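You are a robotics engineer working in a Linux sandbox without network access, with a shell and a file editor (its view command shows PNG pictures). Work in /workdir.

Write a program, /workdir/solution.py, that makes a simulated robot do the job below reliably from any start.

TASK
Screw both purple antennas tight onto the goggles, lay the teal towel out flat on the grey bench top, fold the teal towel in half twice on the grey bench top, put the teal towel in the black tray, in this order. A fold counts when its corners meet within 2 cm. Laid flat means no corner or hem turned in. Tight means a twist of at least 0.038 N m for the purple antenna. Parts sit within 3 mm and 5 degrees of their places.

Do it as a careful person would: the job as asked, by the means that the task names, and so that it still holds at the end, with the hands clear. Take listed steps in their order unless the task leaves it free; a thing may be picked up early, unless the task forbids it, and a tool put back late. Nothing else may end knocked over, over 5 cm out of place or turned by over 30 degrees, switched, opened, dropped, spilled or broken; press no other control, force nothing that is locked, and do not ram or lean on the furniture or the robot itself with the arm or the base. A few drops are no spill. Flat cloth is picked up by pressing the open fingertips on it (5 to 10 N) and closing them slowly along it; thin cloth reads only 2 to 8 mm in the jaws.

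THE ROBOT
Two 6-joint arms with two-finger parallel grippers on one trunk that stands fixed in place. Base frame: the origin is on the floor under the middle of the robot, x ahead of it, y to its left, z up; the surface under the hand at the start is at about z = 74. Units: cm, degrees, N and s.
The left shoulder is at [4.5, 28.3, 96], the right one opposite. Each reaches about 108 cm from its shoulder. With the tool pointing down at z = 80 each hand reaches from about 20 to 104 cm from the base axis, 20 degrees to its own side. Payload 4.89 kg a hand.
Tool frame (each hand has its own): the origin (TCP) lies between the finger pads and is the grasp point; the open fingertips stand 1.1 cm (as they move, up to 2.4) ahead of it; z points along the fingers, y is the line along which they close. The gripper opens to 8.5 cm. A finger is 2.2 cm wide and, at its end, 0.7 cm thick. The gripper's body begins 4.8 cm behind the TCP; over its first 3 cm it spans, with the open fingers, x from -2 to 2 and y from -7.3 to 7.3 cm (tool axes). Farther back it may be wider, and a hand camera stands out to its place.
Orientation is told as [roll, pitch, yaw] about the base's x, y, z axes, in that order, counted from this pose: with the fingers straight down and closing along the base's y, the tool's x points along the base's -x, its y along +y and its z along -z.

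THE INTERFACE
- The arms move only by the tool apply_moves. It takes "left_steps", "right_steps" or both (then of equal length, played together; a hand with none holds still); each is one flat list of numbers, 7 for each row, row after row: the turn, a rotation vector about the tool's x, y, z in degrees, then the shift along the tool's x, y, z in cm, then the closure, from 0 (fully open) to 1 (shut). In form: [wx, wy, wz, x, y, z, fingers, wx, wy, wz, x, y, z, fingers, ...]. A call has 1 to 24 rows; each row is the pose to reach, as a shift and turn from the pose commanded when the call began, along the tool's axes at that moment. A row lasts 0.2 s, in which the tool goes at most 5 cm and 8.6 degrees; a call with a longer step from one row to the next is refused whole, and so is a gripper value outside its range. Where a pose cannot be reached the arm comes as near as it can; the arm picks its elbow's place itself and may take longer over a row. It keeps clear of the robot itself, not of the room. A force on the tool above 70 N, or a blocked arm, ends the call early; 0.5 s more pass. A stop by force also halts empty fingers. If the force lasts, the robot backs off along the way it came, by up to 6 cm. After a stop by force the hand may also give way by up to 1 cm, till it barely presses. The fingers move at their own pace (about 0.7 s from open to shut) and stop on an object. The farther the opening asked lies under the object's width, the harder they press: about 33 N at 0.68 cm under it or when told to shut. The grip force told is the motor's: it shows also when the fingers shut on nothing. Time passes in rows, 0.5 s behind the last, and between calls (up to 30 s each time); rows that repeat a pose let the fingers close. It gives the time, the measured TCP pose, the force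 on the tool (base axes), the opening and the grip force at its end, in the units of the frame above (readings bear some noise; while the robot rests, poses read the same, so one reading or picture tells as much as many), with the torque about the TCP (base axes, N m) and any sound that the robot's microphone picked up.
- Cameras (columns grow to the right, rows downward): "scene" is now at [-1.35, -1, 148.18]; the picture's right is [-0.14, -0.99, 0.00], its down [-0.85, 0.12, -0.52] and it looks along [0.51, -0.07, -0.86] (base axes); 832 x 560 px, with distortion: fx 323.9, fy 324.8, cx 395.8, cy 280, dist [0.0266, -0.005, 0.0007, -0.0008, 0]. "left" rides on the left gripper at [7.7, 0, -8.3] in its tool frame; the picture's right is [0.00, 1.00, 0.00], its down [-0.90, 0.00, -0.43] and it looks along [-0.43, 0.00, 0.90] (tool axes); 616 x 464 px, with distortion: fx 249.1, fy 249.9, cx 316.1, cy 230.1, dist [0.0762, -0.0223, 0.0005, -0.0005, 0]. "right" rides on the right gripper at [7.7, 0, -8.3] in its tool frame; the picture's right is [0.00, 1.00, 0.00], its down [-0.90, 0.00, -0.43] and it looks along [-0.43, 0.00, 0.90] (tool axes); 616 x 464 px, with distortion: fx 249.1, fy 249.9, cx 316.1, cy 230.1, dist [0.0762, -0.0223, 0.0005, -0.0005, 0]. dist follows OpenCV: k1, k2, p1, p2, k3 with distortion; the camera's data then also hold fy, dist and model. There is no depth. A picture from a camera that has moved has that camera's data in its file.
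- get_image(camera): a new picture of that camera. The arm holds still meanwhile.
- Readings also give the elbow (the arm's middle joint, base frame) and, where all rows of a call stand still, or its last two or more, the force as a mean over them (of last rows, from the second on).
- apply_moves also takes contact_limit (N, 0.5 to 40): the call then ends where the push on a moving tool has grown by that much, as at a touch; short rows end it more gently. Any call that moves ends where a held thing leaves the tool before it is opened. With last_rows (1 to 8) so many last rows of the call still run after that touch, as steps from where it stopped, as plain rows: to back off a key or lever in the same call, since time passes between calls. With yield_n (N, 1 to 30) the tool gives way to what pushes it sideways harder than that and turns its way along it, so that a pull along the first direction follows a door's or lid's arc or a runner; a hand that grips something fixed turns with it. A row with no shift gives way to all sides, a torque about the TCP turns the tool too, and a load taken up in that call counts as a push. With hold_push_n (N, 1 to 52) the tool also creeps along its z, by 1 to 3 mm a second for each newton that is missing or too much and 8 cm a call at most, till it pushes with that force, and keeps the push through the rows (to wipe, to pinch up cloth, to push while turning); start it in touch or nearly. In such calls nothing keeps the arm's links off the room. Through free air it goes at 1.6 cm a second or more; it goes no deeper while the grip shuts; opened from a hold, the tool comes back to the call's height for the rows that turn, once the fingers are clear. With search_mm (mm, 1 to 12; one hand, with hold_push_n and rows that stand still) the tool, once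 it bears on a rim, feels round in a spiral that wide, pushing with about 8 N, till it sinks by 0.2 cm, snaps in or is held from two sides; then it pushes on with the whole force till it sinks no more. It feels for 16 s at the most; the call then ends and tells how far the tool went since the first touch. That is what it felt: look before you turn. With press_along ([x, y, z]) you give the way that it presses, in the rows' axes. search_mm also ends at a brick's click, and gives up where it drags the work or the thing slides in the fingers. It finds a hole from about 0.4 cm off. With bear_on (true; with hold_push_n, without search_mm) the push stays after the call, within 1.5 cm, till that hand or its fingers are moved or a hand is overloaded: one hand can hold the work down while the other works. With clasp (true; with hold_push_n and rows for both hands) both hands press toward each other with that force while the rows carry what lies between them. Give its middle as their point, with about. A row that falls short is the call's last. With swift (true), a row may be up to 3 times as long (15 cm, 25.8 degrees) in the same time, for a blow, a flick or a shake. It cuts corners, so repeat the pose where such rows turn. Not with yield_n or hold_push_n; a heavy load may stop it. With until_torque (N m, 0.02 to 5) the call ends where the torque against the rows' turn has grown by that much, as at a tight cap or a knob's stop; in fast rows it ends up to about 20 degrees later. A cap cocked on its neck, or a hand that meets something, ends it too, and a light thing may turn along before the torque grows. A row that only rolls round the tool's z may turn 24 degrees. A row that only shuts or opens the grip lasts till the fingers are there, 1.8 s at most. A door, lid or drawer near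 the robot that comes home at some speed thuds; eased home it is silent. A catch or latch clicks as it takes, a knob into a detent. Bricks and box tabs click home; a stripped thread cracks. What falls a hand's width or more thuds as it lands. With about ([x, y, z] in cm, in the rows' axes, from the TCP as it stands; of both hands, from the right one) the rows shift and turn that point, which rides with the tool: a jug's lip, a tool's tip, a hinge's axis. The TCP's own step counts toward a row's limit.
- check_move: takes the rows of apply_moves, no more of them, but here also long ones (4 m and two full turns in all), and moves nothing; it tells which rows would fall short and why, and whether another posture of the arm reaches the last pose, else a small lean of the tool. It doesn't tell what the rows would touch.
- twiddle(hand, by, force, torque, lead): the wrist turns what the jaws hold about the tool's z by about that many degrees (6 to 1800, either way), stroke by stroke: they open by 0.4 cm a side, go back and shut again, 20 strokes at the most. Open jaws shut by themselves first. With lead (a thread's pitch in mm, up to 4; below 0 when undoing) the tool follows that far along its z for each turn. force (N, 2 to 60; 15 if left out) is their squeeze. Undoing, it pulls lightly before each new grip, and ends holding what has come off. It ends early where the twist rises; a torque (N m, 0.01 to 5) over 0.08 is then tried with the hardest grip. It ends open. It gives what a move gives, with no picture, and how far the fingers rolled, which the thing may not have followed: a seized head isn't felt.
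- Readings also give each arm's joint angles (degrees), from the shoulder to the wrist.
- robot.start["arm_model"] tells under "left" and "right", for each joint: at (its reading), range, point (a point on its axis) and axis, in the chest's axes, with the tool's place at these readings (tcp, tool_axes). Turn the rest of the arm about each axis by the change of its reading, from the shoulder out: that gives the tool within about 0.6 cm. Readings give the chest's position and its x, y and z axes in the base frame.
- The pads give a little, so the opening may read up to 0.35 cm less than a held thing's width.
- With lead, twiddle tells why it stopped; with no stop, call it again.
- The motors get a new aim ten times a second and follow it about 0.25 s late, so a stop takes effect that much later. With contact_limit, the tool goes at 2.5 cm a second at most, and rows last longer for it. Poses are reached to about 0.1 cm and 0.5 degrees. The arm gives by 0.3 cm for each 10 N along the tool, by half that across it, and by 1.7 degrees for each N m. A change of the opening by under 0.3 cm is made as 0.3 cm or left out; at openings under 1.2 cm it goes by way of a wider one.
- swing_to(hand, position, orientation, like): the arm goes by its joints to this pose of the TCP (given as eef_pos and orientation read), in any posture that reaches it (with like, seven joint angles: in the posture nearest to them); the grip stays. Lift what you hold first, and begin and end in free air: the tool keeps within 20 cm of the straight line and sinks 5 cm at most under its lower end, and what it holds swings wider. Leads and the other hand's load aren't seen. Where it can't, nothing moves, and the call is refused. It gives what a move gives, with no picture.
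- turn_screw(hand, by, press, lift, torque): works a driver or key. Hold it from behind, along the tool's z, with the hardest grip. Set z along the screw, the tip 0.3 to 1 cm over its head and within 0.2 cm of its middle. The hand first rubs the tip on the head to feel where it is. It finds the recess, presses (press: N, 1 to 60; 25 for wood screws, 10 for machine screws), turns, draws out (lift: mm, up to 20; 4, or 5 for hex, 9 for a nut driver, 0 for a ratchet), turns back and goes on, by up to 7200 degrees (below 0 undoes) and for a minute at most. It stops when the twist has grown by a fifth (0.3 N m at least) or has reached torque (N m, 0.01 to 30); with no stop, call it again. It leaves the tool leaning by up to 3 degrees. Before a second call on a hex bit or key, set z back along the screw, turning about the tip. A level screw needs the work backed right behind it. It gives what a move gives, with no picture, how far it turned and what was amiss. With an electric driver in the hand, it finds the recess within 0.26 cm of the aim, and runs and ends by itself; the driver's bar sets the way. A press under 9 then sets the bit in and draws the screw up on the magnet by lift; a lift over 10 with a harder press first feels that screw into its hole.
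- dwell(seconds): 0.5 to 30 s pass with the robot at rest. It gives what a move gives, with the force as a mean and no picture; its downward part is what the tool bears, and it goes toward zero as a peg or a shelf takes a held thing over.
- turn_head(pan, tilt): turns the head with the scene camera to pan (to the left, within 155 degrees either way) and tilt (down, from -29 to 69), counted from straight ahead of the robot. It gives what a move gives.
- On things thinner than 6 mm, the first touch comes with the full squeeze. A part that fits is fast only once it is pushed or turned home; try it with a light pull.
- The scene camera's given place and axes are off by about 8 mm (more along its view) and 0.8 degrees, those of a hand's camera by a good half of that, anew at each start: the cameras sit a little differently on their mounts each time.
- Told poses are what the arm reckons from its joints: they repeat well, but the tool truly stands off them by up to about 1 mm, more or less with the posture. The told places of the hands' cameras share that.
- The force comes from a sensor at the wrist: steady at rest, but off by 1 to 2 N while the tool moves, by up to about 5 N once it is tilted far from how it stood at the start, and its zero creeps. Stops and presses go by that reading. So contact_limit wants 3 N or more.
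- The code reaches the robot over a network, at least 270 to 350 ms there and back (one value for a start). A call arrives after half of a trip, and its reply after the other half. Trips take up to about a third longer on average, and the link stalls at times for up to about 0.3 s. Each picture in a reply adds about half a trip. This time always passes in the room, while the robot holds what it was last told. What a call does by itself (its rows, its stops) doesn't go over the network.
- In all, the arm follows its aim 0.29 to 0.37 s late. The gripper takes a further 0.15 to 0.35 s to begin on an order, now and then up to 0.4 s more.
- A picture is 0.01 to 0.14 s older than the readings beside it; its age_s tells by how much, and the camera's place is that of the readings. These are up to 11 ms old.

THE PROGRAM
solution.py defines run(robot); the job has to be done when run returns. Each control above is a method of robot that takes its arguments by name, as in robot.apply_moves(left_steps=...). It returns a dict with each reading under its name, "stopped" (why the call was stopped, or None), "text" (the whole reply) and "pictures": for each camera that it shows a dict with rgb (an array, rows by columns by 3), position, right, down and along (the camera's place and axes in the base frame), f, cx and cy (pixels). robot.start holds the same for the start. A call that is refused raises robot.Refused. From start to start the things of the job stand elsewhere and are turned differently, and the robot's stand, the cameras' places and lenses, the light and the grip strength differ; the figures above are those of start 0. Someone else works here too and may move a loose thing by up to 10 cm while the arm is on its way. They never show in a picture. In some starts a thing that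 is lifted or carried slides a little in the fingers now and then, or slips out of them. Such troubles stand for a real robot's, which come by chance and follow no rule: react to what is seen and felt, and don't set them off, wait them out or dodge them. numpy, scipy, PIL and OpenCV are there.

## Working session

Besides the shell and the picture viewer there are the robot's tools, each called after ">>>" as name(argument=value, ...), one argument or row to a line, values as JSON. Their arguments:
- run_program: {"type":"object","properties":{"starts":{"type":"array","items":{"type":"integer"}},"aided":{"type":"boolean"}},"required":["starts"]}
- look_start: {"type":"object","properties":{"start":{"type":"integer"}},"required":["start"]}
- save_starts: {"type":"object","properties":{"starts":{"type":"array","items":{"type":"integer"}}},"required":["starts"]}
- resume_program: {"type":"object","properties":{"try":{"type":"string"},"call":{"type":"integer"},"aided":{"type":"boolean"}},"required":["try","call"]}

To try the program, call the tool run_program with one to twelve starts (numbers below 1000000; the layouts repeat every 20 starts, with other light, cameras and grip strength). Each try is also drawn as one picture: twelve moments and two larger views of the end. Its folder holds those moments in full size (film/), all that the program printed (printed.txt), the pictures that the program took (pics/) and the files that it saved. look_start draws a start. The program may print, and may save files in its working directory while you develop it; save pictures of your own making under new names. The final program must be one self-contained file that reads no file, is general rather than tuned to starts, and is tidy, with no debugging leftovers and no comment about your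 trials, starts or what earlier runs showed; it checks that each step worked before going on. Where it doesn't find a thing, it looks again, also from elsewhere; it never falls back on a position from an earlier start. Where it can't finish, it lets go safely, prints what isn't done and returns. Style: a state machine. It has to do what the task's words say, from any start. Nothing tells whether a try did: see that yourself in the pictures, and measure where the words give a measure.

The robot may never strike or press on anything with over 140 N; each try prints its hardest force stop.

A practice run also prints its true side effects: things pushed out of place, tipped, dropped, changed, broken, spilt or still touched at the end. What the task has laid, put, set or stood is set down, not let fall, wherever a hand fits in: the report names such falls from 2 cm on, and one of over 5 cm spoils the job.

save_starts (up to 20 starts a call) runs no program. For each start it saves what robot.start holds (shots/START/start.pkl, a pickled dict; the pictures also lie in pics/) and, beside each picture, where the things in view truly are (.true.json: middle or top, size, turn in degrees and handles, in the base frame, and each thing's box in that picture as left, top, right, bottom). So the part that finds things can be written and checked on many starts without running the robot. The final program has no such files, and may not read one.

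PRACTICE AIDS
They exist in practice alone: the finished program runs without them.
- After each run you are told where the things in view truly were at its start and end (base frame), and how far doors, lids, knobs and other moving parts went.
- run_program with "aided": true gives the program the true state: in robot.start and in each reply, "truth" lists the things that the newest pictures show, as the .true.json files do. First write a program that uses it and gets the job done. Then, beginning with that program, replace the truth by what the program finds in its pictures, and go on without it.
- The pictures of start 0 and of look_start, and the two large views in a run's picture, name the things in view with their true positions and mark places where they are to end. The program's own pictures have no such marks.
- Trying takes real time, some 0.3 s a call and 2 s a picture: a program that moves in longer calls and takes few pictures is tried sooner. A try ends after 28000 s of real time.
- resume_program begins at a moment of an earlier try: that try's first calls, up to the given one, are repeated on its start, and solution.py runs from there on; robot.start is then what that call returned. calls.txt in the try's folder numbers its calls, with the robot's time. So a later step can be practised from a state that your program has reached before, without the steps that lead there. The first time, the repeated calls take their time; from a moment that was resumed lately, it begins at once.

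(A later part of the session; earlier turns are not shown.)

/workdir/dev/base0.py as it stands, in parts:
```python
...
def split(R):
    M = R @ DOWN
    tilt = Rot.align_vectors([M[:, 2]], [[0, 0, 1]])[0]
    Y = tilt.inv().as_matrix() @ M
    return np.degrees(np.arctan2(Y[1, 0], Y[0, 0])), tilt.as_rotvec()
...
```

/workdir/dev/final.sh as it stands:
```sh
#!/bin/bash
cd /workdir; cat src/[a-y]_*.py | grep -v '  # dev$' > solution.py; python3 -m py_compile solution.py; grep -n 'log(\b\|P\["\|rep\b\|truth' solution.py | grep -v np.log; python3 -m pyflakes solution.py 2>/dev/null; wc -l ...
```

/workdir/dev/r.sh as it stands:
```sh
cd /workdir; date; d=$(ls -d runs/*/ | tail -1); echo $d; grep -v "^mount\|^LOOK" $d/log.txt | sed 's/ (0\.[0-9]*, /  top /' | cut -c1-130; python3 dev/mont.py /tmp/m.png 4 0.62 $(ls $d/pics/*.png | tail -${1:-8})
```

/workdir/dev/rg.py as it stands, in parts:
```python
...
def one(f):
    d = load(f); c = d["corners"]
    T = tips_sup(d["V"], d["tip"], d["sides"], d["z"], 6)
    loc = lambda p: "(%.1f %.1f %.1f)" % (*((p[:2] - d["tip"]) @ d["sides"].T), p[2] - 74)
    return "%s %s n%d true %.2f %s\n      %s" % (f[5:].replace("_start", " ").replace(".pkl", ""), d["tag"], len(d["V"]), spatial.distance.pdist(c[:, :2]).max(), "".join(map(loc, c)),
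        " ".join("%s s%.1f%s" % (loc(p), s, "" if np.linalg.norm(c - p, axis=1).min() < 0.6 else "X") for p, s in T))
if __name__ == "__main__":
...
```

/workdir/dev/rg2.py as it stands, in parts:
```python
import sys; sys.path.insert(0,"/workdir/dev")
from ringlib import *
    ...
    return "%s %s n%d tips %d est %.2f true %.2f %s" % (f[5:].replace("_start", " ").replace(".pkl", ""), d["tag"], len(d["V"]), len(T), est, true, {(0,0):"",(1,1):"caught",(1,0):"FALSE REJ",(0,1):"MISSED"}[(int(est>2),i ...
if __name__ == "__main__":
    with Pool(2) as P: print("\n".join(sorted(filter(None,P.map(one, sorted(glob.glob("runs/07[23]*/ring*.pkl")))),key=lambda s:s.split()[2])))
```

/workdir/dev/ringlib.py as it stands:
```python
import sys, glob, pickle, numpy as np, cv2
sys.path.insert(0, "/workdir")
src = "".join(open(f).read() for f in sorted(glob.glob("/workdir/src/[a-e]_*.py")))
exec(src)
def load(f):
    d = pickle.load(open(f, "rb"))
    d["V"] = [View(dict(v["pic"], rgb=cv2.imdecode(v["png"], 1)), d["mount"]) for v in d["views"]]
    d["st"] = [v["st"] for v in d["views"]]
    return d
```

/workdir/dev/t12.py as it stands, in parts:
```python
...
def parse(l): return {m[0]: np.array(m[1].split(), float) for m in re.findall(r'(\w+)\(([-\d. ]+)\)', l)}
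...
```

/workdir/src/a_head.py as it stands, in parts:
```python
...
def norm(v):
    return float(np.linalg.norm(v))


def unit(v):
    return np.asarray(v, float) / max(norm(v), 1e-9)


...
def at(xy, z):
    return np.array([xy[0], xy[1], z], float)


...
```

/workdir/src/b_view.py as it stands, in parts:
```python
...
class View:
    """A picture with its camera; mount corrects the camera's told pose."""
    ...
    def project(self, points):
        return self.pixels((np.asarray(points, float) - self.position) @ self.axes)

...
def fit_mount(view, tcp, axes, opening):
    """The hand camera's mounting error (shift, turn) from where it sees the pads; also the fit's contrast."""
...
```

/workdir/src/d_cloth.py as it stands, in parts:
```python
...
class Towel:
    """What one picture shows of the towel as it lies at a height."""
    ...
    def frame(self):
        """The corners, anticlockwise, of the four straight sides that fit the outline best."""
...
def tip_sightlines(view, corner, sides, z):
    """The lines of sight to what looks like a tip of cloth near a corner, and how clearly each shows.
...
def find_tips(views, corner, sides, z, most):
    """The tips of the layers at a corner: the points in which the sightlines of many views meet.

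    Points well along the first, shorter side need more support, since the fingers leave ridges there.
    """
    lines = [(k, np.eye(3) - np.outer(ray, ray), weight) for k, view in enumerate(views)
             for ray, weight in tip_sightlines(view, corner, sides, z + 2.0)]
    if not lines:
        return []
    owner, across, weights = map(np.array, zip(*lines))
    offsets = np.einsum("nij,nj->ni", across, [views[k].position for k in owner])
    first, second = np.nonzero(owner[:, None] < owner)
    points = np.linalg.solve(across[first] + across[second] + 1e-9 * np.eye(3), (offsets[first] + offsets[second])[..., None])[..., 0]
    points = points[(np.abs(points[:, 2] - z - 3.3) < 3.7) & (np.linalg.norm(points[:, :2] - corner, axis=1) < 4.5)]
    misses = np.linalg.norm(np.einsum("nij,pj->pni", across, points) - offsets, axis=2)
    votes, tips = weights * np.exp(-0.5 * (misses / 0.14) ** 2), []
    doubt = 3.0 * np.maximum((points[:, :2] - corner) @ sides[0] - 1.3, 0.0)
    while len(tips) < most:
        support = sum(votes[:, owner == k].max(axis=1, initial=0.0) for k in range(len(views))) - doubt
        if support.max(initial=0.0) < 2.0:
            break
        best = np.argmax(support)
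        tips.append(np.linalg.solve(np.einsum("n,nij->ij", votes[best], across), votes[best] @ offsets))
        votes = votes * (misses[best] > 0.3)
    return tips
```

```bash
cd /workdir; dev/final.sh; awk 'length>135' solution.py | wc -l; python3 - <<'E'
import ast,re
s=open("/workdir/solution.py").read(); t=ast.parse(s)
names=[n.name for n in ast.walk(t) if isinstance(n,(ast.FunctionDef,ast.ClassDef))]
names+=[x.id for n in t.body if isinstance(n,ast.Assign) for tg in n.targets for x in ast.walk(tg) if isinstance(x,ast.Name)]
print([n for n in set(names) if len(re.findall(r"\b%s\b"%n,s))<2])
for f in ast.walk(t):
    if isinstance(f,ast.FunctionDef):
        st={x.id for x in ast.walk(f) if isinstance(x,ast.Name) and isinstance(x.ctx,ast.Store)}|{a.arg for a in f.args.args}
        ld={x.id for x in ast.walk(f) if isinstance(x,ast.Name) and isinstance(x.ctx,ast.Load)}
        if st-ld-{"_","self"}: print(f.name,st-ld)
import builtins
glob={n.name for n in t.body if isinstance(n,(ast.FunctionDef,ast.ClassDef))}|set(names)|{"np","cv2","itertools","ndimage","optimize","spatial","Rotation"}|set(dir(builtins))
for f in ast.walk(t):
    if isinstance(f,ast.ClassDef) or f in t.body and isinstance(f,ast.FunctionDef):
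        st={x.id for x in ast.walk(f) if isinstance(x,ast.Name) and isinstance(x.ctx,ast.Store)}|{x.arg for x in ast.walk(f) if isinstance(x,ast.arg)}|{x.name for x in ast.walk(f) if isinstance(x,ast.ExceptHandler)}
        ld={x.id for x in ast.walk(f) if isinstance(x,ast.Name) and isinstance(x.ctx,ast.Load)}
        if ld-st-glob: print("undefined",f.name,ld-st-glob)
E
grep -n "#" solution.py | grep -v "^[0-9]*:# ---" | cut -c1-160
```

```text
1802 solution.py
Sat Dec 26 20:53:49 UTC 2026
5
[]
18:# The gripper.
22:CLEAR_ROWS = 268  # Above this row of a hand's picture the fingers hide nothing.
23:BETWEEN_FINGERS = 70  # Nor do the open fingers within so many columns of its middle.
25:# The arm: from the TCP to the wrist, the wrist's two offsets, and the two long links nearly stretched.
27:ARM_NEAR = 30.5  # Low over the bench the wrist comes no nearer to the arm's root.
29:# The things of the job.
97:# Each paint as a direction in the plane of (log R/G, log B/G), with the spread
98:# of that direction and the least strength that counts.
1040:    # Screwing.
1165:    # Pinching.
1285:    # Carrying with both hands.
1355:    OFFSET = 0.9  # The first fold lays the upper layer so far to the left; the second fold's bend takes that up.
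1367:    # Spreading.
1470:    # Folding.
1557:    # Stowing.
1626:    # Setting out, recovering and ending.
1660:    # The antennas.
1720:    # The towel.
```

>>> run_program(
  starts=[410,411,412,413,414,415,416,417,418,419],
)

```text
start 410: the program ran to its end; ended at 4825 s after 2301 calls; force stops 4, the hardest at 70 N; side effects: none; picture: runs/074_start410/film.png
truly, at the start (base frame, cm): video goggles middle [47.6, -18.3, 76.6], turned -73.0 degrees; purple antenna middle [70.5, -28.8, 74.8], turned 92.0 degrees; purple antenna middle [62.9, -32.0, 74.8], turned -2.0 degrees; teal towel middle [59.3, 8.0, 76.6], its own corners [[56.9, 11.1, 74.3], [52.6, -2.2, 74.7], [64.9, 13.5, 74.4], [52.4, 19.3, 74.3]], 25% lying open; grey bench top top [69.9, 21.0, 74.0], turned -90.0 degrees; black tray top [53.9, -46.8, 74.4], turned -90.0 degrees; antenna holder middle [63.9, -24.0, 74.9], turned -90.0 degrees; black tray middle [53.9, -46.8, 75.7], turned -90.0 degrees
truly, at the end (base frame, cm): video goggles middle [47.7, -18.6, 76.6], turned -78.0 degrees; purple antenna middle [43.3, -13.9, 80.7], turned 75.0 degrees; purple antenna middle [45.5, -24.7, 80.7], turned 81.0 degrees; teal towel middle [45.2, 25.5, 74.9], its own corners [[40.5, 52.4, 76.2], [53.6, 29.5, 74.4], [38.8, -0.2, 75.3], [61.6, 17.1, 74.9]], 45% lying open; grey bench top top [69.9, 21.0, 74.0], turned -90.0 degrees; black tray top [53.9, -46.8, 74.4], turned -90.0 degrees; black tray middle [53.9, -46.8, 75.7], turned -90.0 degrees; antenna holder middle [63.9, -24.0, 74.9], turned -90.0 degrees; folded orange t-shirt middle [54.4, 83.2, 77.1], turned -89.0 degrees; folded orange t-shirt middle [55.2, 83.7, 75.0], turned -91.0 degrees
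setback: the fingers met something on their way down
the corners of 2 layers lie 0.7 cm apart
the corners of 4 layers lie 2.3 cm apart
setback: a move was stopped: stopped in row 11 (left hand): the held thing left
the corners of 2 layers lie 2.7 cm apart
the corners of 2 layers lie 2.1 cm apart
the corners of 2 layers lie 1.1 cm apart
the corners of 4 layers lie 1.3 cm apart
setback: the towel is not in the fingers
setback: a move was stopped: stopped in row 6 (right hand): the held thing left
the corners of 2 layers lie 2.6 cm apart
the corners of 2 layers lie 1.5 cm apart
the corners of 4 layers lie 1.8 cm apart
the corners of 4 layers lie 3.2 cm apart
setback: a corner of the towel is not where it was
setback: a move was stopped: stopped in row 1 (right hand): the held thing left
the corners of 2 layers lie 1.7 cm apart
the corners of 4 layers lie 1.1 cm apart
setback: a corner of the towel is not where it was
setback: a corner of the towel is not where it was
not done: lay the towel flat, fold the towel twice, put the towel in the tray

start 411: the program ran to its end; ended at 2010 s after 988 calls; force stops 2, the hardest at 70 N; side effects: none; picture: runs/074_start411/film.png
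truly, at the start (base frame, cm): video goggles middle [46.4, -28.5, 76.6], turned -39.0 degrees; purple antenna middle [67.4, -41.8, 74.8], turned 39.0 degrees; purple antenna middle [60.3, -33.3, 74.8], turned 178.0 degrees; teal towel middle [56.3, -2.4, 76.4], its own corners [[55.4, 1.5, 74.3], [49.9, -11.6, 74.5], [63.7, -10.6, 77.6], [49.2, 11.2, 74.3]], 25% lying open; grey bench top top [69.9, 11.0, 74.0], turned -90.0 degrees; black tray top [53.9, -56.8, 74.4], turned -90.0 degrees; antenna holder middle [63.9, -34.0, 74.9], turned -90.0 degrees; black tray middle [53.9, -56.8, 75.7], turned -90.0 degrees
truly, at the end (base frame, cm): video goggles middle [46.4, -28.5, 76.6], turned -41.0 degrees; purple antenna middle [40.1, -27.4, 80.7], turned 55.0 degrees; purple antenna middle [48.3, -34.6, 80.7], turned 70.0 degrees; teal towel middle [55.0, -55.9, 75.8], its own corners [[45.0, -62.1, 76.4], [43.6, -61.1, 75.8], [43.8, -61.3, 75.3], [44.4, -62.2, 75.2]], 24% lying open; grey bench top top [69.9, 11.0, 74.0], turned -90.0 degrees; black tray top [53.9, -56.8, 74.4], turned -90.0 degrees; folded orange t-shirt middle [54.4, 73.2, 77.1], turned -89.0 degrees; black tray middle [53.9, -56.8, 75.7], turned -90.0 degrees; folded orange t-shirt middle [55.2, 73.7, 75.0], turned -91.0 degrees; antenna holder middle [63.9, -34.0, 74.9], turned -90.0 degrees
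setback: the antenna is not in the fingers
the corners of 2 layers lie 1.4 cm apart
the corners of 4 layers lie 1.7 cm apart
the corners of 4 layers lie 2.3 cm apart
setback: a move was stopped: stopped in row 9 (right hand): the held thing left
the corners of 2 layers lie 1.2 cm apart
the corners of 4 layers lie 1.7 cm apart
the corners of 4 layers lie 3.7 cm apart
setback: a corner of the towel is not where it was
the corners of 2 layers lie 1.3 cm apart
the corners of 4 layers lie 1.6 cm apart
the corners of 4 layers lie 1.7 cm apart
the job is done

start 412: the program ran to its end; ended at 747 s after 376 calls; force stops 0; side effects: none; picture: runs/074_start412/film.png
truly, at the start (base frame, cm): video goggles middle [30.9, -9.5, 76.6], turned 79.0 degrees; purple antenna middle [51.4, -3.9, 74.8], turned 28.0 degrees; purple antenna middle [52.3, -22.7, 74.8], turned -109.0 degrees; teal towel middle [51.4, 15.7, 76.4], its own corners [[50.3, 19.3, 74.3], [42.4, 7.8, 74.6], [59.1, 18.6, 75.6], [47.8, 30.5, 74.3]], 26% lying open; grey bench top top [54.9, 31.0, 74.0], turned -90.0 degrees; black tray top [38.9, -36.8, 74.4], turned -90.0 degrees; antenna holder middle [48.9, -14.0, 74.9], turned -90.0 degrees; black tray middle [38.9, -36.8, 75.7], turned -90.0 degrees
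truly, at the end (base frame, cm): video goggles middle [31.2, -9.5, 76.6], turned 78.0 degrees; purple antenna middle [35.6, -4.8, 80.7], turned -109.0 degrees; purple antenna middle [33.3, -15.6, 80.7], turned 81.0 degrees; teal towel middle [39.3, -35.4, 76.0], its own corners [[29.8, -42.9, 74.7], [28.8, -42.0, 75.7], [28.7, -42.6, 77.5], [29.4, -41.6, 78.5]], 24% lying open; grey bench top top [54.9, 31.0, 74.0], turned -90.0 degrees; black tray top [38.9, -36.8, 74.4], turned -90.0 degrees; black tray middle [38.9, -36.8, 75.7], turned -90.0 degrees; antenna holder middle [48.9, -14.0, 74.9], turned -90.0 degrees
setback: the antenna is not in the fingers
the corners of 2 layers lie 1.4 cm apart
the corners of 4 layers lie 1.3 cm apart
the corners of 4 layers lie 1.2 cm apart
the job is done

start 413: the program ran to its end; ended at 873 s after 447 calls; force stops 0; side effects: none; picture: runs/074_start413/film.png
truly, at the start (base frame, cm): video goggles middle [43.9, -18.8, 76.6], turned 122.0 degrees; purple antenna middle [66.5, -29.8, 74.8], turned 18.0 degrees; purple antenna middle [67.1, -21.3, 74.8], turned 94.0 degrees; teal towel middle [55.8, 8.0, 76.5], its own corners [[54.5, 11.2, 74.3], [48.4, -1.1, 74.6], [63.2, -0.5, 75.5], [49.0, 21.0, 74.3]], 25% lying open; grey bench top top [64.9, 21.0, 74.0], turned -90.0 degrees; black tray top [48.9, -46.8, 74.4], turned -90.0 degrees; antenna holder middle [58.9, -24.0, 74.9], turned -90.0 degrees; black tray middle [48.9, -46.8, 75.7], turned -90.0 degrees
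truly, at the end (base frame, cm): video goggles middle [44.0, -18.3, 76.6], turned 119.0 degrees; purple antenna middle [49.6, -21.4, 80.7], turned 18.0 degrees; purple antenna middle [44.2, -11.9, 80.7], turned -138.0 degrees; teal towel middle [50.4, -45.6, 76.1], its own corners [[40.0, -50.4, 78.9], [39.6, -51.3, 77.8], [40.7, -52.5, 76.1], [39.6, -51.0, 74.8]], 23% lying open; grey bench top top [64.9, 21.0, 74.0], turned -90.0 degrees; black tray top [48.9, -46.8, 74.4], turned -90.0 degrees; black tray middle [48.9, -46.8, 75.7], turned -90.0 degrees; antenna holder middle [58.9, -24.0, 74.9], turned -90.0 degrees; folded orange t-shirt middle [49.3, 83.2, 77.1], turned -89.0 degrees; folded orange t-shirt middle [50.2, 83.7, 75.0], turned -91.0 degrees
setback: a move was stopped: stopped in row 6 (right hand): the held thing left
setback: a move was stopped: stopped in row 13 (right hand): the held thing lef
the corners of 2 layers lie 1.6 cm apart
the corners of 4 layers lie 1.7 cm apart
the corners of 4 layers lie 1.7 cm apart
the job is done

start 414: the program ran to its end; ended at 4896 s after 2364 calls; force stops 0; side effects: none; picture: runs/074_start414/film.png
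truly, at the start (base frame, cm): video goggles middle [49.6, -26.7, 76.6], turned 130.0 degrees; purple antenna middle [78.3, -28.1, 74.8], turned -80.0 degrees; purple antenna middle [61.1, -37.1, 74.8], turned 40.0 degrees; teal towel middle [68.0, -9.2, 76.5], its own corners [[66.9, -6.7, 74.3], [59.9, -17.9, 74.6], [77.8, -15.7, 74.9], [61.5, 3.1, 74.3]], 26% lying open; grey bench top top [74.9, 11.0, 74.0], turned -90.0 degrees; black tray top [58.9, -56.8, 74.4], turned -90.0 degrees; antenna holder middle [68.9, -34.0, 74.9], turned -90.0 degrees; black tray middle [58.9, -56.8, 75.7], turned -90.0 degrees
truly, at the end (base frame, cm): video goggles middle [49.3, -26.7, 76.6], turned 127.0 degrees; purple antenna middle [55.3, -29.0, 80.7], turned 79.0 degrees; purple antenna middle [48.7, -20.3, 80.7], turned -58.0 degrees; teal towel middle [55.4, 16.2, 75.2], its own corners [[47.6, 25.7, 74.3], [48.0, 26.2, 74.7], [47.3, 26.2, 75.5], [47.9, 25.8, 76.1]], 27% lying open; grey bench top top [74.9, 11.0, 74.0], turned -90.0 degrees; black tray top [58.9, -56.8, 74.4], turned -90.0 degrees; black tray middle [58.9, -56.8, 75.7], turned -90.0 degrees; folded orange t-shirt middle [59.3, 73.2, 77.1], turned -89.0 degrees; folded orange t-shirt middle [60.2, 73.7, 75.0], turned -91.0 degrees; antenna holder middle [68.9, -34.0, 74.9], turned -90.0 degrees
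setback: a move was stopped: stopped in row 22 (right hand): the held thing lef
the corners of 2 layers lie 1.7 cm apart
the corners of 4 layers lie 0.1 cm apart
setback: a move was stopped: stopped in row 10 (left hand): the held thing left
the corners of 2 layers lie 1.6 cm apart
the corners of 4 layers lie 2.1 cm apart
the corners of 2 layers lie 0.0 cm apart
the corners of 4 layers lie 2.1 cm apart
the corners of 2 layers lie 1.5 cm apart
the corners of 4 layers lie 2.1 cm apart
the corners of 2 layers lie 1.1 cm apart
the corners of 4 layers lie 2.4 cm apart
the corners of 2 layers lie 0.3 cm apart
the corners of 4 layers lie 1.5 cm apart
the corners of 2 layers lie 1.5 cm apart
the corners of 4 layers lie 0.9 cm apart
the corners of 4 layers lie 2.0 cm apart
setback: a corner of the towel is not where it was
the corners of 2 layers lie 1.4 cm apart
the corners of 4 layers lie 2.4 cm apart
setback: the fingers met something on their way down
setback: a corner of the towel is not where it was
setback: a place is out of reach
the corners of 2 layers lie 1.5 cm apart
the corners of 4 layers lie 0.8 cm apart
not done: put the towel in the tray

start 415: the program ran to its end; ended at 3936 s after 1904 calls; force stops 0; side effects: none; picture: runs/074_start415/film.png
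truly, at the start (base frame, cm): video goggles middle [31.9, -14.1, 76.6], turned 59.0 degrees; purple antenna middle [37.6, -31.7, 74.8], turned -1.0 degrees; purple antenna middle [30.5, -32.5, 74.8], turned 91.0 degrees; teal towel middle [50.2, 7.8, 76.4], its own corners [[48.9, 10.1, 74.3], [41.2, -0.4, 74.9], [56.9, -1.2, 77.0], [43.2, 17.7, 74.3]], 25% lying open; grey bench top top [54.9, 21.0, 74.0], turned -90.0 degrees; black tray top [38.9, -46.8, 74.4], turned -90.0 degrees; antenna holder middle [48.9, -24.0, 74.9], turned -90.0 degrees; black tray middle [38.9, -46.8, 75.7], turned -90.0 degrees
truly, at the end (base frame, cm): video goggles middle [31.8, -14.0, 76.6], turned 58.0 degrees; purple antenna middle [31.7, -20.5, 80.7], turned 86.0 degrees; purple antenna middle [37.6, -11.2, 80.7], turned 94.0 degrees; teal towel middle [40.0, -44.9, 76.1], its own corners [[29.9, -51.0, 75.5], [30.6, -50.5, 74.7], [29.5, -50.5, 79.1], [28.8, -51.2, 78.0]], 24% lying open; grey bench top top [54.9, 21.0, 74.0], turned -90.0 degrees; black tray top [38.9, -46.8, 74.4], turned -90.0 degrees; antenna holder middle [48.9, -24.0, 74.9], turned -90.0 degrees; black tray middle [38.9, -46.8, 75.7], turned -90.0 degrees; folded orange t-shirt middle [39.4, 83.2, 77.1], turned -89.0 degrees; folded orange t-shirt middle [40.2, 83.7, 75.0], turned -91.0 degrees
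setback: the antenna is not in the fingers
the corners of 2 layers lie 1.2 cm apart
the corners of 2 layers lie 0.4 cm apart
the corners of 4 layers lie 1.8 cm apart
the corners of 4 layers lie 3.2 cm apart
the corners of 2 layers lie 1.8 cm apart
the corners of 4 layers lie 1.0 cm apart
setback: a corner of the towel is not where it was
setback: a move was stopped: stopped in row 9 (right hand): the held thing left
the corners of 2 layers lie 1.3 cm apart
the corners of 4 layers lie 2.6 cm apart
the corners of 2 layers lie 1.7 cm apart
the corners of 4 layers lie 0.8 cm apart
the corners of 4 layers lie 2.3 cm apart
setback: a move was stopped: stopped in row 14 (left hand): the held thing left
setback: a move was stopped: stopped in row 13 (right hand): the held thing lef
the corners of 2 layers lie 1.9 cm apart
the corners of 4 layers lie 0.8 cm apart
the corners of 4 layers lie 1.8 cm apart
the job is done

start 416: the program ran to its end; ended at 834 s after 402 calls; force stops 1, the hardest at 70 N; side effects: none; picture: runs/074_start416/film.png
truly, at the start (base frame, cm): video goggles middle [39.0, -25.7, 76.6], turned 105.0 degrees; purple antenna middle [56.0, -24.4, 74.8], turned -120.0 degrees; purple antenna middle [48.7, -41.6, 74.8], turned 94.0 degrees; teal towel middle [45.8, -9.3, 76.7], its own corners [[45.2, -7.4, 74.3], [36.9, -17.2, 74.8], [54.7, -9.9, 76.0], [40.6, 4.2, 74.3]], 23% lying open; grey bench top top [59.9, 11.0, 74.0], turned -90.0 degrees; black tray top [43.9, -56.8, 74.4], turned -90.0 degrees; antenna holder middle [53.9, -34.0, 74.9], turned -90.0 degrees; black tray middle [43.9, -56.8, 75.7], turned -90.0 degrees
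truly, at the end (base frame, cm): video goggles middle [38.8, -25.8, 76.6], turned 102.0 degrees; purple antenna middle [43.2, -30.4, 80.7], turned 177.0 degrees; purple antenna middle [40.9, -19.7, 80.7], turned 131.0 degrees; teal towel middle [44.9, -55.6, 75.6], its own corners [[35.9, -62.7, 76.7], [34.4, -62.6, 76.4], [34.1, -62.2, 75.9], [34.3, -62.8, 74.7]], 25% lying open; grey bench top top [59.9, 11.0, 74.0], turned -90.0 degrees; black tray top [43.9, -56.8, 74.4], turned -90.0 degrees; folded orange t-shirt middle [44.3, 73.2, 77.1], turned -89.0 degrees; antenna holder middle [53.9, -34.0, 74.9], turned -90.0 degrees; folded orange t-shirt middle [45.2, 73.7, 75.0], turned -91.0 degrees; black tray middle [43.9, -56.8, 75.7], turned -90.0 degrees
setback: the antenna is not in the fingers
setback: a move was stopped: stopped in row 1 (right hand): the held thing left
setback: a move was stopped: stopped in row 9 (right hand): the held thing left
the corners of 2 layers lie 1.2 cm apart
the corners of 4 layers lie 1.9 cm apart
the corners of 4 layers lie 1.7 cm apart
the job is done

start 417: the program ran to its end; ended at 1897 s after 932 calls; force stops 1, the hardest at 70 N; side effects: none; picture: runs/074_start417/film.png
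truly, at the start (base frame, cm): video goggles middle [35.4, -25.6, 76.6], turned 1.0 degrees; purple antenna middle [46.6, -14.6, 74.8], turned 59.0 degrees; purple antenna middle [57.6, -21.1, 74.8], turned 7.0 degrees; teal towel middle [53.0, -1.1, 76.6], its own corners [[52.4, 1.2, 74.3], [44.0, -9.0, 74.7], [60.8, -0.2, 75.3], [49.3, 14.2, 74.3]], 25% lying open; grey bench top top [59.9, 21.0, 74.0], turned -90.0 degrees; black tray top [43.9, -46.8, 74.4], turned -90.0 degrees; antenna holder middle [53.9, -24.0, 74.9], turned -90.0 degrees; black tray middle [43.9, -46.8, 75.7], turned -90.0 degrees
truly, at the end (base frame, cm): video goggles middle [35.4, -25.7, 76.6], turned 0.0 degrees; purple antenna middle [29.9, -29.1, 80.7], turned 76.0 degrees; purple antenna middle [40.9, -29.0, 80.7], turned 84.0 degrees; teal towel middle [45.3, -45.7, 75.7], its own corners [[34.4, -52.2, 74.7], [34.6, -52.3, 75.3], [34.2, -51.9, 76.0], [35.7, -52.5, 76.7]], 25% lying open; grey bench top top [59.9, 21.0, 74.0], turned -90.0 degrees; black tray top [43.9, -46.8, 74.4], turned -90.0 degrees; black tray middle [43.9, -46.8, 75.7], turned -90.0 degrees; folded orange t-shirt middle [44.4, 83.2, 77.1], turned -89.0 degrees; antenna holder middle [53.9, -24.0, 74.9], turned -90.0 degrees; folded orange t-shirt middle [45.2, 83.7, 75.0], turned -91.0 degrees
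setback: a move was stopped: stopped in row 7 (left hand): the held thing left 
the corners of 2 layers lie 2.8 cm apart
the corners of 2 layers lie 0.0 cm apart
the corners of 4 layers lie 0.6 cm apart
the corners of 4 layers lie 2.6 cm apart
setback: a move was stopped: stopped in row 12 (left hand): the held thing left
setback: a move was stopped: stopped in row 10 (left hand): the held thing left
the corners of 2 layers lie 1.0 cm apart
the corners of 4 layers lie 0.7 cm apart
the corners of 4 layers lie 1.7 cm apart
the job is done

start 418: the program ran to its end; ended at 882 s after 407 calls; force stops 0; side effects: none; picture: runs/074_start418/film.png
truly, at the start (base frame, cm): video goggles middle [53.7, -29.3, 76.6], turned -86.0 degrees; purple antenna middle [69.8, -25.4, 74.8], turned -149.0 degrees; purple antenna middle [70.2, -30.8, 74.8], turned -133.0 degrees; teal towel middle [63.6, -0.2, 76.5], its own corners [[63.4, 2.5, 74.3], [54.5, -7.7, 74.7], [71.4, -0.4, 76.1], [60.7, 15.6, 74.3]], 25% lying open; grey bench top top [69.9, 11.0, 74.0], turned -90.0 degrees; black tray top [53.9, -56.8, 74.4], turned -90.0 degrees; antenna holder middle [63.9, -34.0, 74.9], turned -90.0 degrees; black tray middle [53.9, -56.8, 75.7], turned -90.0 degrees
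truly, at the end (base frame, cm): video goggles middle [54.0, -29.5, 76.6], turned -91.0 degrees; purple antenna middle [50.6, -35.0, 80.7], turned 67.0 degrees; purple antenna middle [50.7, -24.0, 80.7], turned 84.0 degrees; teal towel middle [55.1, -56.1, 76.1], its own corners [[44.6, -62.1, 74.7], [43.8, -60.9, 76.0], [43.5, -60.9, 77.8], [44.3, -60.4, 78.6]], 24% lying open; grey bench top top [69.9, 11.0, 74.0], turned -90.0 degrees; black tray top [53.9, -56.8, 74.4], turned -90.0 degrees; folded orange t-shirt middle [54.4, 73.2, 77.1], turned -89.0 degrees; black tray middle [53.9, -56.8, 75.7], turned -90.0 degrees; folded orange t-shirt middle [55.2, 73.7, 75.0], turned -91.0 degrees; antenna holder middle [63.9, -34.0, 74.9], turned -90.0 degrees
the corners of 2 layers lie 1.5 cm apart
the corners of 4 layers lie 1.3 cm apart
the corners of 4 layers lie 1.6 cm apart
the job is done

start 419: the program ran to its end; ended at 2001 s after 924 calls; force stops 0; side effects: none; picture: runs/074_start419/film.png
truly, at the start (base frame, cm): video goggles middle [55.5, -4.1, 76.6], turned 6.0 degrees; purple antenna middle [47.2, -15.0, 74.8], turned -129.0 degrees; purple antenna middle [76.9, -23.5, 74.8], turned -114.0 degrees; teal towel middle [61.7, 16.2, 76.4], its own corners [[60.7, 19.0, 74.3], [54.9, 6.8, 74.7], [67.4, 7.7, 78.3], [57.9, 31.0, 74.3]], 23% lying open; grey bench top top [74.9, 31.0, 74.0], turned -90.0 degrees; black tray top [58.9, -36.8, 74.4], turned -90.0 degrees; antenna holder middle [68.9, -14.0, 74.9], turned -90.0 degrees; black tray middle [58.9, -36.8, 75.7], turned -90.0 degrees
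truly, at the end (base frame, cm): video goggles middle [56.3, -4.1, 76.6], turned -1.0 degrees; purple antenna middle [50.7, -7.4, 80.7], turned 78.0 degrees; purple antenna middle [61.7, -7.6, 80.7], turned 82.0 degrees; teal towel middle [59.7, -35.0, 76.1], its own corners [[50.5, -42.5, 74.7], [49.8, -41.7, 74.8], [49.1, -41.4, 75.8], [49.5, -41.7, 77.2]], 24% lying open; grey bench top top [74.9, 31.0, 74.0], turned -90.0 degrees; black tray top [58.9, -36.8, 74.4], turned -90.0 degrees; black tray middle [58.9, -36.8, 75.7], turned -90.0 degrees; antenna holder middle [68.9, -14.0, 74.9], turned -90.0 degrees
the corners of 2 layers lie 1.2 cm apart
setback: a move was stopped: stopped in row 4 (right hand): the held thing left
the corners of 2 layers lie 1.3 cm apart
the corners of 4 layers lie 2.2 cm apart
setback: a move was stopped: stopped in row 9 (left hand): the held thing left 
the corners of 2 layers lie 1.6 cm apart
the corners of 4 layers lie 1.3 cm apart
the corners of 4 layers lie 1.7 cm apart
the job is done
```

```bash
cd /workdir; head -3 runs/074_start410/calls.txt; cat runs/074_start410/pics/003_left.json | head -c 700; echo; cat > dev/rg3.py <<'E'
import sys, json, os; sys.path.insert(0,"/workdir/dev")
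from ringlib import *
from multiprocessing import Pool
def view(f):
    j = json.load(open(f[:-4] + ".json")); j = j.get("camera", j) if isinstance(j.get("camera"), dict) else j
    return View(dict(j, rgb=cv2.imread(f)[..., ::-1].copy()))
def rings(run):
    fs = sorted((f for f in glob.glob(run + "/pics/*.png") if "scene" not in f), key=lambda f: int(os.path.basename(f).split("_")[0]))
    out, cur = [], []
    for f in fs:
        j = json.load(open(f[:-4] + ".json")); z = j["position"][2]; hand = f.split("_")[-1][:-4]
        low = 92 < z < 99
        if low and (not cur or cur[-1][1] == hand and int(os.path.basename(f).split("_")[0]) - int(os.path.basename(cur[-1][0]).split("_")[0]) <= 3): cur.append((f, hand))
        else:
            if len(cur) >= 6: out.append((fs[fs.index(cur[0][0]) - 1], [c[0] for c in cur]))
            cur = [(f, hand)] if low else []
    if len(cur) >= 6: out.append((fs[fs.index(cur[0][0]) - 1], [c[0] for c in cur]))
    return out
if __name__ == "__main__":
    for run in sorted(glob.glob("runs/074_start*")):
        R = rings(run); g = [l.split() for l in open(run + "/printed.txt") if l.startswith("the corners")]
        print(run, len(R), len(g), [(os.path.basename(a)[:-4], len(b)) for a, b in R])
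E
python3 dev/rg3.py
```

```text
1 1.2 s dwell
2 2.6 s dwell
3 2.9 s get_image
{"position": [57.09, 18.35, 107.6], "right": [0.0007, 1.0, 0.0011], "down": [0.9028, -0.0012, 0.4299], "along": [0.4299, 0.0008, -0.9028], "f": 249.1, "cx": 316.1, "cy": 230.1, "fy": 249.9, "dist": [0.0762, -0.0223, 0.0005, -0.0005, 0], "model": "radial", "age_s": 0.019}
runs/074_start410 12 12 [('319_left', 10), ('356_left', 10), ('517_left', 9), ('826_left', 9), ('1188_left', 10), ('1223_left', 9), ('1471_left', 9), ('1728_left', 10), ('1764_left', 9), ('1806_right', 9), ('2153_left', 10), ('2188_left', 9)]
runs/074_start411 9 9 [('363_left', 10), ('399_left', 9), ('442_right', 9), ('689_left', 10), ('724_left', 9), ('765_right', 9), ('956_left', 10), ('991_left', 9), ('1032_right', 9)]
runs/074_start412 3 3 [('323_left', 10), ('360_left', 9), ('403_right', 8)]
runs/074_start413 3 3 [('401_left', 10), ('435_left', 9), ('477_right', 9)]
runs/074_start414 19 19 [('355_left', 10), ('391_left', 9), ('673_left', 10), ('707_left', 10), ('962_left', 10), ('997_left', 10), ('1162_left', 9), ('1196_left', 10), ('1383_left', 10), ('1418_left', 10), ('1588_left', 10), ('1622_left', 9), ('1790_left', 10), ('1825_left', 9), ('1865_right', 9), ('2075_left', 10), ('2109_left', 10), ('2391_left', 10), ('2426_left', 9)]
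runs/074_start415 14 14 [('297_left', 10), ('543_left', 10), ('578_left', 9), ('619_right', 8), ('769_left', 10), ('803_left', 9), ('1229_left', 10), ('1263_left', 10), ('1466_left', 10), ('1502_left', 9), ('1542_right', 8), ('1891_left', 10), ('1925_left', 9), ('1965_right', 7)]
runs/074_start416 3 3 [('352_left', 10), ('387_left', 9), ('429_right', 9)]
runs/074_start417 7 7 [('347_left', 9), ('590_left', 10), ('625_left', 9), ('666_right', 9), ('900_left', 10), ('935_left', 9), ('976_right', 9)]
runs/074_start418 3 3 [('358_left', 10), ('394_left', 9), ('436_right', 9)]
runs/074_start419 6 6 [('305_left', 10), ('606_left', 10), ('641_left', 10), ('895_left', 10), ('929_left', 9), ('970_right', 9)]
```

```bash
cd /workdir; cat > dev/rg4.py <<'E'
import sys; sys.path.insert(0,"/workdir/dev")
from rg3 import *
def tips_sup(views, corner, sides, z, most):
    lines = [(k, np.eye(3) - np.outer(ray, ray), weight) for k, view in enumerate(views) for ray, weight in tip_sightlines(view, corner, sides, z + 2.0)]
    if not lines: return []
    owner, across, weights = map(np.array, zip(*lines))
    offsets = np.einsum("nij,nj->ni", across, [views[k].position for k in owner])
    first, second = np.nonzero(owner[:, None] < owner)
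    points = np.linalg.solve(across[first] + across[second] + 1e-9 * np.eye(3), (offsets[first] + offsets[second])[..., None])[..., 0]
    points = points[(np.abs(points[:, 2] - z - 3.3) < 3.7) & (np.linalg.norm(points[:, :2] - corner, axis=1) < 4.5)]
    misses = np.linalg.norm(np.einsum("nij,pj->pni", across, points) - offsets, axis=2)
    votes, tips = weights * np.exp(-0.5 * (misses / 0.14) ** 2), []
    doubt = 3.0 * np.maximum((points[:, :2] - corner) @ sides[0] - 1.3, 0.0)
    while len(tips) < most:
        support = sum(votes[:, owner == k].max(axis=1, initial=0.0) for k in range(len(views))) - doubt
        if support.max(initial=0.0) < 1.8: break
        best = np.argmax(support)
        tips.append((np.linalg.solve(np.einsum("n,nij->ij", votes[best], across), votes[best] @ offsets), support[best]))
        votes = votes * (misses[best] > 0.3)
    return tips
def one(a):
    run, (first, fs), words = a; layers = int(words[3]); right = "right" in first
    hand = "right" if right else "left"
    p0 = sorted(glob.glob(run + "/pics/00[1-9]_%s.png" % hand))[0]
    def V(f):
        v = view(f); return v
    v0 = V(p0); j = json.load(open(p0[:-4] + ".json"))
    A = v0.axes @ np.array([[0, 1, 0], [-0.9028, 0, -0.4299], [-0.4299, 0, 0.9028]]); tcp = v0.position - A @ (7.7, 0, -8.3)
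    mount = fit_mount(v0, tcp, A, 8.5)[0]
    def V(f):
        j = json.load(open(f[:-4] + ".json")); return View(dict(j, rgb=cv2.imread(f)[..., ::-1].copy()), mount)
    t = Towel(V(first), 75.5 if right else 74.3); frame = t.frame()
    k = int(np.argmax(frame @ ((-1.0, -1.0) if right or layers == 2 else (-1.0, 1.0))))
    sides = np.array([unit(s) for s in sorted((frame[(k + 1) % 4] - frame[k], frame[k - 1] - frame[k]), key=norm)])
    views = [V(f) for f in fs[:9]]; T = tips_sup(views, frame[k], sides, 74.0, layers + 1)
    ims = []
    for v in (views[-4], views[1], views[-2]):
        P = lambda p: v.project(p)
        c = P(at(frame[k] + 2.0 * sides.sum(0), 75.5)); s = 55
        im = cv2.getRectSubPix(v.rgb, (2 * s, 2 * s), tuple(map(float, c))); im = cv2.resize(im, (220, 220), interpolation=cv2.INTER_CUBIC)[..., ::-1].copy()
        im = np.clip(im.astype(float) * 1.25, 0, 255).astype(np.uint8)
        for p, sup in T[:layers]:
            if sup >= 2: cv2.circle(im, tuple(((P(p) - c + s) * 2).astype(int).tolist()), 2, (0, 0, 255) if sup > 3.2 else (0, 255, 255), -1)
        ims.append(im)
    im = np.hstack(ims); name = "%s %s L%d %s" % (run[-3:], os.path.basename(first)[:-4], layers, words[6]); cv2.putText(im, name, (3, 14), 0, 0.5, (255, 255, 255), 2); cv2.putText(im, name, (3, 14), 0, 0.5, (0, 0, 0), 1)
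    loc = lambda p: "(%.1f %.1f %.1f)" % (*((p[:2] - frame[k]) @ sides.T), p[2] - 74)
    return name + " " + " ".join("%s s%.1f" % (loc(p), s) for p, s in T), im, float(words[6]), layers, right
if __name__ == "__main__":
    jobs = []
    for run in sorted(glob.glob("runs/074_start*")):
        g = [l.split() for l in open(run + "/printed.txt") if l.startswith("the corners")]
        jobs += [(run, r, w) for r, w in zip(rings(run), g)]
    with Pool(2) as P: R = P.map(one, jobs)
    for r in sorted(R, key=lambda r: (r[3], r[4])): print(r[0])
    for name, sel in (("b", lambda r: not r[4]), ("t", lambda r: r[4])):
        ims = [r[1] for r in R if r[2] >= 2.0 and sel(r)]
        if len(ims) % 2: ims.append(ims[0] * 0)
        cv2.imwrite("v/rej_%s.png" % name, np.vstack([np.hstack(ims[i:i + 2]) for i in range(0, len(ims), 2)]))
E
time python3 dev/rg4.py
```

```text
410 319_left L2 0.7 (-0.3 0.1 0.5) s7.0 (-0.4 0.9 1.8) s2.6
410 517_left L2 2.7 (0.5 0.5 0.5) s8.2 (1.0 3.1 1.3) s4.6
410 826_left L2 2.1 (0.2 0.5 0.5) s7.2 (0.4 2.6 1.2) s3.1
410 1188_left L2 1.1 (0.7 0.0 0.4) s7.5 (-0.3 1.1 1.4) s2.8 (0.1 1.0 1.4) s1.9
410 1471_left L2 2.6 (0.6 0.5 0.7) s8.0 (-0.2 2.9 0.9) s7.3
410 1728_left L2 1.5 (0.5 0.2 0.5) s8.0 (0.2 1.7 1.5) s2.6
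410 2153_left L2 1.7 (0.5 0.2 0.5) s8.5 (0.1 1.8 1.1) s5.4
411 363_left L2 1.4 (0.6 0.4 0.4) s7.8 (0.5 1.8 1.1) s4.6 (0.1 1.8 1.0) s3.1
411 689_left L2 1.2 (0.9 0.4 0.6) s7.4 (0.9 1.6 1.2) s3.3 (0.5 1.6 1.1) s2.0
411 956_left L2 1.3 (0.9 0.4 0.4) s8.0 (1.1 1.7 1.2) s3.9
412 323_left L2 1.4 (0.8 0.6 0.5) s6.7 (0.5 1.9 1.5) s2.8
413 401_left L2 1.6 (0.8 0.4 0.6) s7.0 (0.6 2.0 1.6) s2.9
414 355_left L2 1.7 (0.8 0.4 0.5) s7.6 (0.3 2.0 1.1) s4.9
414 673_left L2 1.6 (1.0 0.3 0.4) s7.7 (0.4 1.8 0.9) s5.2 (0.7 1.8 1.1) s2.8
414 962_left L2 0.0 (0.7 0.5 0.6) s6.1 (0.6 0.7 1.4) s2.0
414 1162_left L2 1.5 (0.8 0.4 0.4) s7.8 (0.5 1.9 1.3) s3.8
414 1383_left L2 1.1 (0.7 0.3 0.7) s7.6 (0.1 1.1 0.9) s7.0
414 1588_left L2 0.3 (-0.3 0.4 0.6) s6.3 (-0.1 0.7 1.6) s3.2
414 1790_left L2 1.5 (0.6 0.5 0.5) s8.1 (0.2 1.9 1.3) s2.8
414 2075_left L2 1.4 (0.8 0.5 0.5) s8.0 (1.2 1.9 1.1) s4.2
414 2391_left L2 1.5 (0.7 0.5 0.5) s7.9 (0.4 1.9 1.4) s2.8
415 297_left L2 1.2 (0.9 0.3 0.3) s7.4 (1.1 1.5 1.0) s3.1
415 543_left L2 0.4 (0.4 0.6 0.7) s5.8 (0.7 0.8 1.6) s4.8
415 769_left L2 1.8 (0.8 0.5 0.4) s8.2 (1.1 2.3 1.1) s3.5
415 1229_left L2 1.3 (0.8 0.5 0.4) s7.1 (1.0 1.8 1.2) s3.5
415 1466_left L2 1.7 (0.7 0.4 0.4) s7.7 (1.1 2.0 1.4) s2.3
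415 1891_left L2 1.9 (0.9 0.4 0.4) s8.2 (0.5 2.3 1.4) s3.2
416 352_left L2 1.2 (0.7 0.3 0.5) s6.9 (0.8 1.6 1.1) s5.3
417 347_left L2 2.8 (0.6 0.5 0.5) s7.9 (-0.6 3.0 1.4) s6.8
417 590_left L2 0.0 (0.8 0.3 0.4) s7.9 (1.1 2.1 1.3) s2.0
417 900_left L2 1.0 (0.9 0.2 0.5) s8.3 (0.8 1.2 1.3) s3.3
418 358_left L2 1.5 (0.7 0.4 0.4) s6.8 (1.0 2.1 1.0) s2.2
419 305_left L2 1.2 (0.7 0.3 0.5) s7.2 (0.9 1.5 1.2) s4.8
419 606_left L2 1.3 (0.8 0.2 0.5) s8.2 (0.3 1.5 0.9) s3.8
419 895_left L2 1.6 (0.5 0.5 0.5) s8.3 (1.1 2.0 1.2) s4.0
410 356_left L4 2.3 (0.1 0.6 1.7) s6.6 (0.8 2.5 2.7) s4.7 (0.0 0.4 0.4) s3.3
410 1223_left L4 1.3 (-0.2 1.3 1.2) s7.5 (0.7 2.3 2.6) s3.2
410 1764_left L4 1.8 (-0.2 1.1 1.6) s7.6 (0.9 2.5 2.6) s3.4
410 2188_left L4 1.1 (0.6 0.6 1.7) s7.5 (0.2 1.2 0.5) s6.6 (1.3 1.4 2.5) s5.8
411 399_left L4 1.7 (0.2 1.2 1.8) s6.8 (0.7 0.7 0.7) s4.3 (0.8 2.4 2.8) s2.9
411 724_left L4 1.7 (0.3 0.5 1.7) s6.7 (1.3 1.9 2.4) s2.8 (0.6 1.2 0.1) s2.0
411 991_left L4 1.6 (1.1 0.8 1.8) s6.5 (1.2 2.3 2.2) s5.4 (1.1 0.8 0.3) s3.8
412 360_left L4 1.3 (0.3 0.6 1.4) s7.7 (0.7 1.5 2.2) s3.8 (0.1 1.9 0.6) s2.0
413 435_left L4 1.7 (0.3 1.3 0.5) s7.5 (0.7 1.0 1.8) s6.2 (1.0 0.6 0.7) s3.5 (1.4 2.2 2.5) s3.3
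414 391_left L4 0.1 (0.2 0.8 1.6) s6.2 (0.1 0.9 0.4) s3.5 (1.5 2.6 2.2) s2.0 (0.3 1.1 1.5) s2.0
414 707_left L4 2.1 (0.4 0.6 1.7) s6.6 (0.1 1.4 0.4) s6.6 (1.5 2.4 2.5) s3.4
414 997_left L4 2.1 (0.3 0.8 1.6) s6.4 (0.3 1.4 0.4) s6.0 (1.1 2.8 2.6) s3.3
414 1196_left L4 2.1 (0.1 1.3 0.4) s5.5 (0.4 0.7 1.9) s5.3 (1.2 2.6 2.3) s3.0 (0.3 0.7 0.9) s2.7
414 1418_left L4 2.4 (0.1 0.7 1.6) s6.7 (0.8 3.1 2.2) s2.9
414 1622_left L4 1.5 (0.3 2.4 1.0) s8.3 (0.7 1.0 1.5) s7.0 (1.1 2.4 2.6) s3.5
414 1825_left L4 0.9 (0.4 0.8 1.3) s7.6 (0.4 1.8 0.3) s3.0
414 2109_left L4 2.4 (0.0 2.8 0.4) s7.8 (0.8 0.5 1.1) s7.4 (0.3 1.9 0.8) s6.4 (0.5 1.3 2.5) s2.3
414 2426_left L4 0.8 (-0.1 0.8 1.6) s7.1 (0.5 1.4 2.4) s5.7 (-0.2 1.4 0.6) s2.0
415 578_left L4 1.8 (1.0 1.2 1.1) s8.2 (0.6 2.9 0.9) s7.9 (1.2 2.9 2.6) s5.3
415 803_left L4 1.0 (1.0 0.2 1.2) s7.7 (0.6 0.9 0.3) s7.1 (1.2 1.2 2.6) s3.9
415 1263_left L4 2.6 (0.4 0.6 0.9) s7.0 (0.6 0.9 2.1) s3.6 (0.5 3.2 2.6) s3.5 (0.5 2.0 2.0) s3.4 (0.4 1.0 0.1) s2.2
415 1502_left L4 0.8 (0.6 1.0 0.4) s7.2 (1.2 0.4 1.3) s6.7
415 1925_left L4 0.8 (0.7 0.4 1.4) s8.4 (0.3 1.2 0.3) s7.2
416 387_left L4 1.9 (0.4 0.8 1.8) s6.4 (0.7 2.5 2.3) s5.3 (0.6 0.7 0.6) s2.9 (0.6 1.2 -0.1) s2.0
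417 625_left L4 0.6 (0.7 0.9 1.3) s6.9 (0.4 1.3 0.4) s6.5
417 935_left L4 0.7 (0.3 1.1 0.8) s6.1 (0.8 0.6 1.6) s5.5 (0.5 1.3 -0.1) s2.5
418 394_left L4 1.3 (0.7 0.9 1.5) s6.0 (0.4 1.4 0.4) s5.9 (1.1 2.2 2.4) s3.2
419 641_left L4 2.2 (0.8 0.9 1.5) s7.3 (1.1 3.1 2.4) s5.5 (0.9 2.3 0.0) s2.5 (0.5 1.8 2.2) s1.8
419 929_left L4 1.3 (0.5 1.5 0.3) s8.2 (1.2 0.4 1.4) s6.6 (1.3 1.1 2.5) s5.7 (1.0 0.7 0.6) s2.8
410 1806_right L4 3.2 (-0.4 -0.4 3.3) s6.5 (-0.1 -0.2 1.1) s6.5 (0.1 2.8 0.9) s2.5 (0.0 -0.7 1.8) s2.3 (0.5 0.7 4.9) s2.1
411 442_right L4 2.3 (-0.4 -0.4 4.1) s6.0 (0.3 -1.1 3.6) s5.4 (-0.3 -0.5 2.2) s5.2 (0.4 1.2 5.2) s2.7 (1.8 -0.7 4.4) s1.9
411 765_right L4 3.7 (0.1 0.5 3.5) s6.9 (0.1 1.2 1.0) s5.7 (-0.1 0.7 2.5) s3.8 (0.4 4.2 0.7) s2.6
411 1032_right L4 1.7 (1.1 -0.4 2.1) s7.2 (0.3 0.5 1.0) s5.7 (0.6 1.3 2.5) s3.5 (0.8 -0.2 1.4) s2.6
412 403_right L4 1.2 (-0.0 -0.0 3.7) s6.9 (-0.2 1.2 1.0) s6.1 (0.7 0.8 4.9) s3.9 (0.4 0.2 2.0) s3.8
413 477_right L4 1.7 (-1.7 0.8 2.1) s7.9 (-0.8 -0.3 4.1) s7.4 (-0.1 -0.0 5.4) s5.1 (-0.5 -0.3 1.0) s4.6 (-0.5 2.1 0.9) s2.3
414 1865_right L4 2.0 (-0.5 2.0 0.8) s8.3 (0.2 0.2 3.6) s7.4 (0.4 0.7 2.4) s6.4 (1.2 1.7 5.0) s3.7
415 619_right L4 3.2 (0.7 -0.7 2.3) s6.9 (0.0 1.4 3.0) s5.8 (2.1 -0.8 2.8) s2.9 (1.0 0.1 1.0) s2.8
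415 1542_right L4 2.3 (-0.8 0.5 1.1) s7.3 (-0.2 -0.6 4.1) s7.1 (-0.4 -0.1 2.1) s6.2 (1.2 -0.7 4.3) s4.6
415 1965_right L4 1.8 (0.1 0.1 4.2) s6.4 (0.3 0.9 2.0) s4.5 (0.7 1.2 5.9) s2.4 (1.0 1.7 0.9) s2.2
416 429_right L4 1.7 (0.1 0.0 0.8) s7.5 (0.3 0.2 2.5) s5.3 (0.5 1.6 2.9) s3.7 (0.4 0.8 2.0) s2.8 (0.8 -0.3 1.4) s2.7
417 666_right L4 2.6 (0.0 0.7 3.9) s6.3 (0.5 0.2 1.7) s5.5 (0.9 -0.2 2.3) s5.2 (0.9 2.3 4.6) s2.3
417 976_right L4 1.7 (0.7 -0.3 2.1) s6.2 (0.2 1.3 3.0) s4.8 (0.3 -0.0 1.1) s4.1
418 436_right L4 1.6 (-0.5 1.0 0.8) s7.1 (0.4 -0.2 2.1) s7.0 (0.4 -0.2 4.0) s5.6 (0.9 0.5 4.9) s5.4
419 970_right L4 1.7 (0.1 1.5 0.8) s8.0 (0.7 0.6 0.8) s6.4 (0.9 0.0 1.6) s6.3 (0.8 0.5 3.4) s5.0 (0.0 3.9 1.0) s3.2
real	0m27.328s
user	0m49.729s
sys	0m2.638s
```

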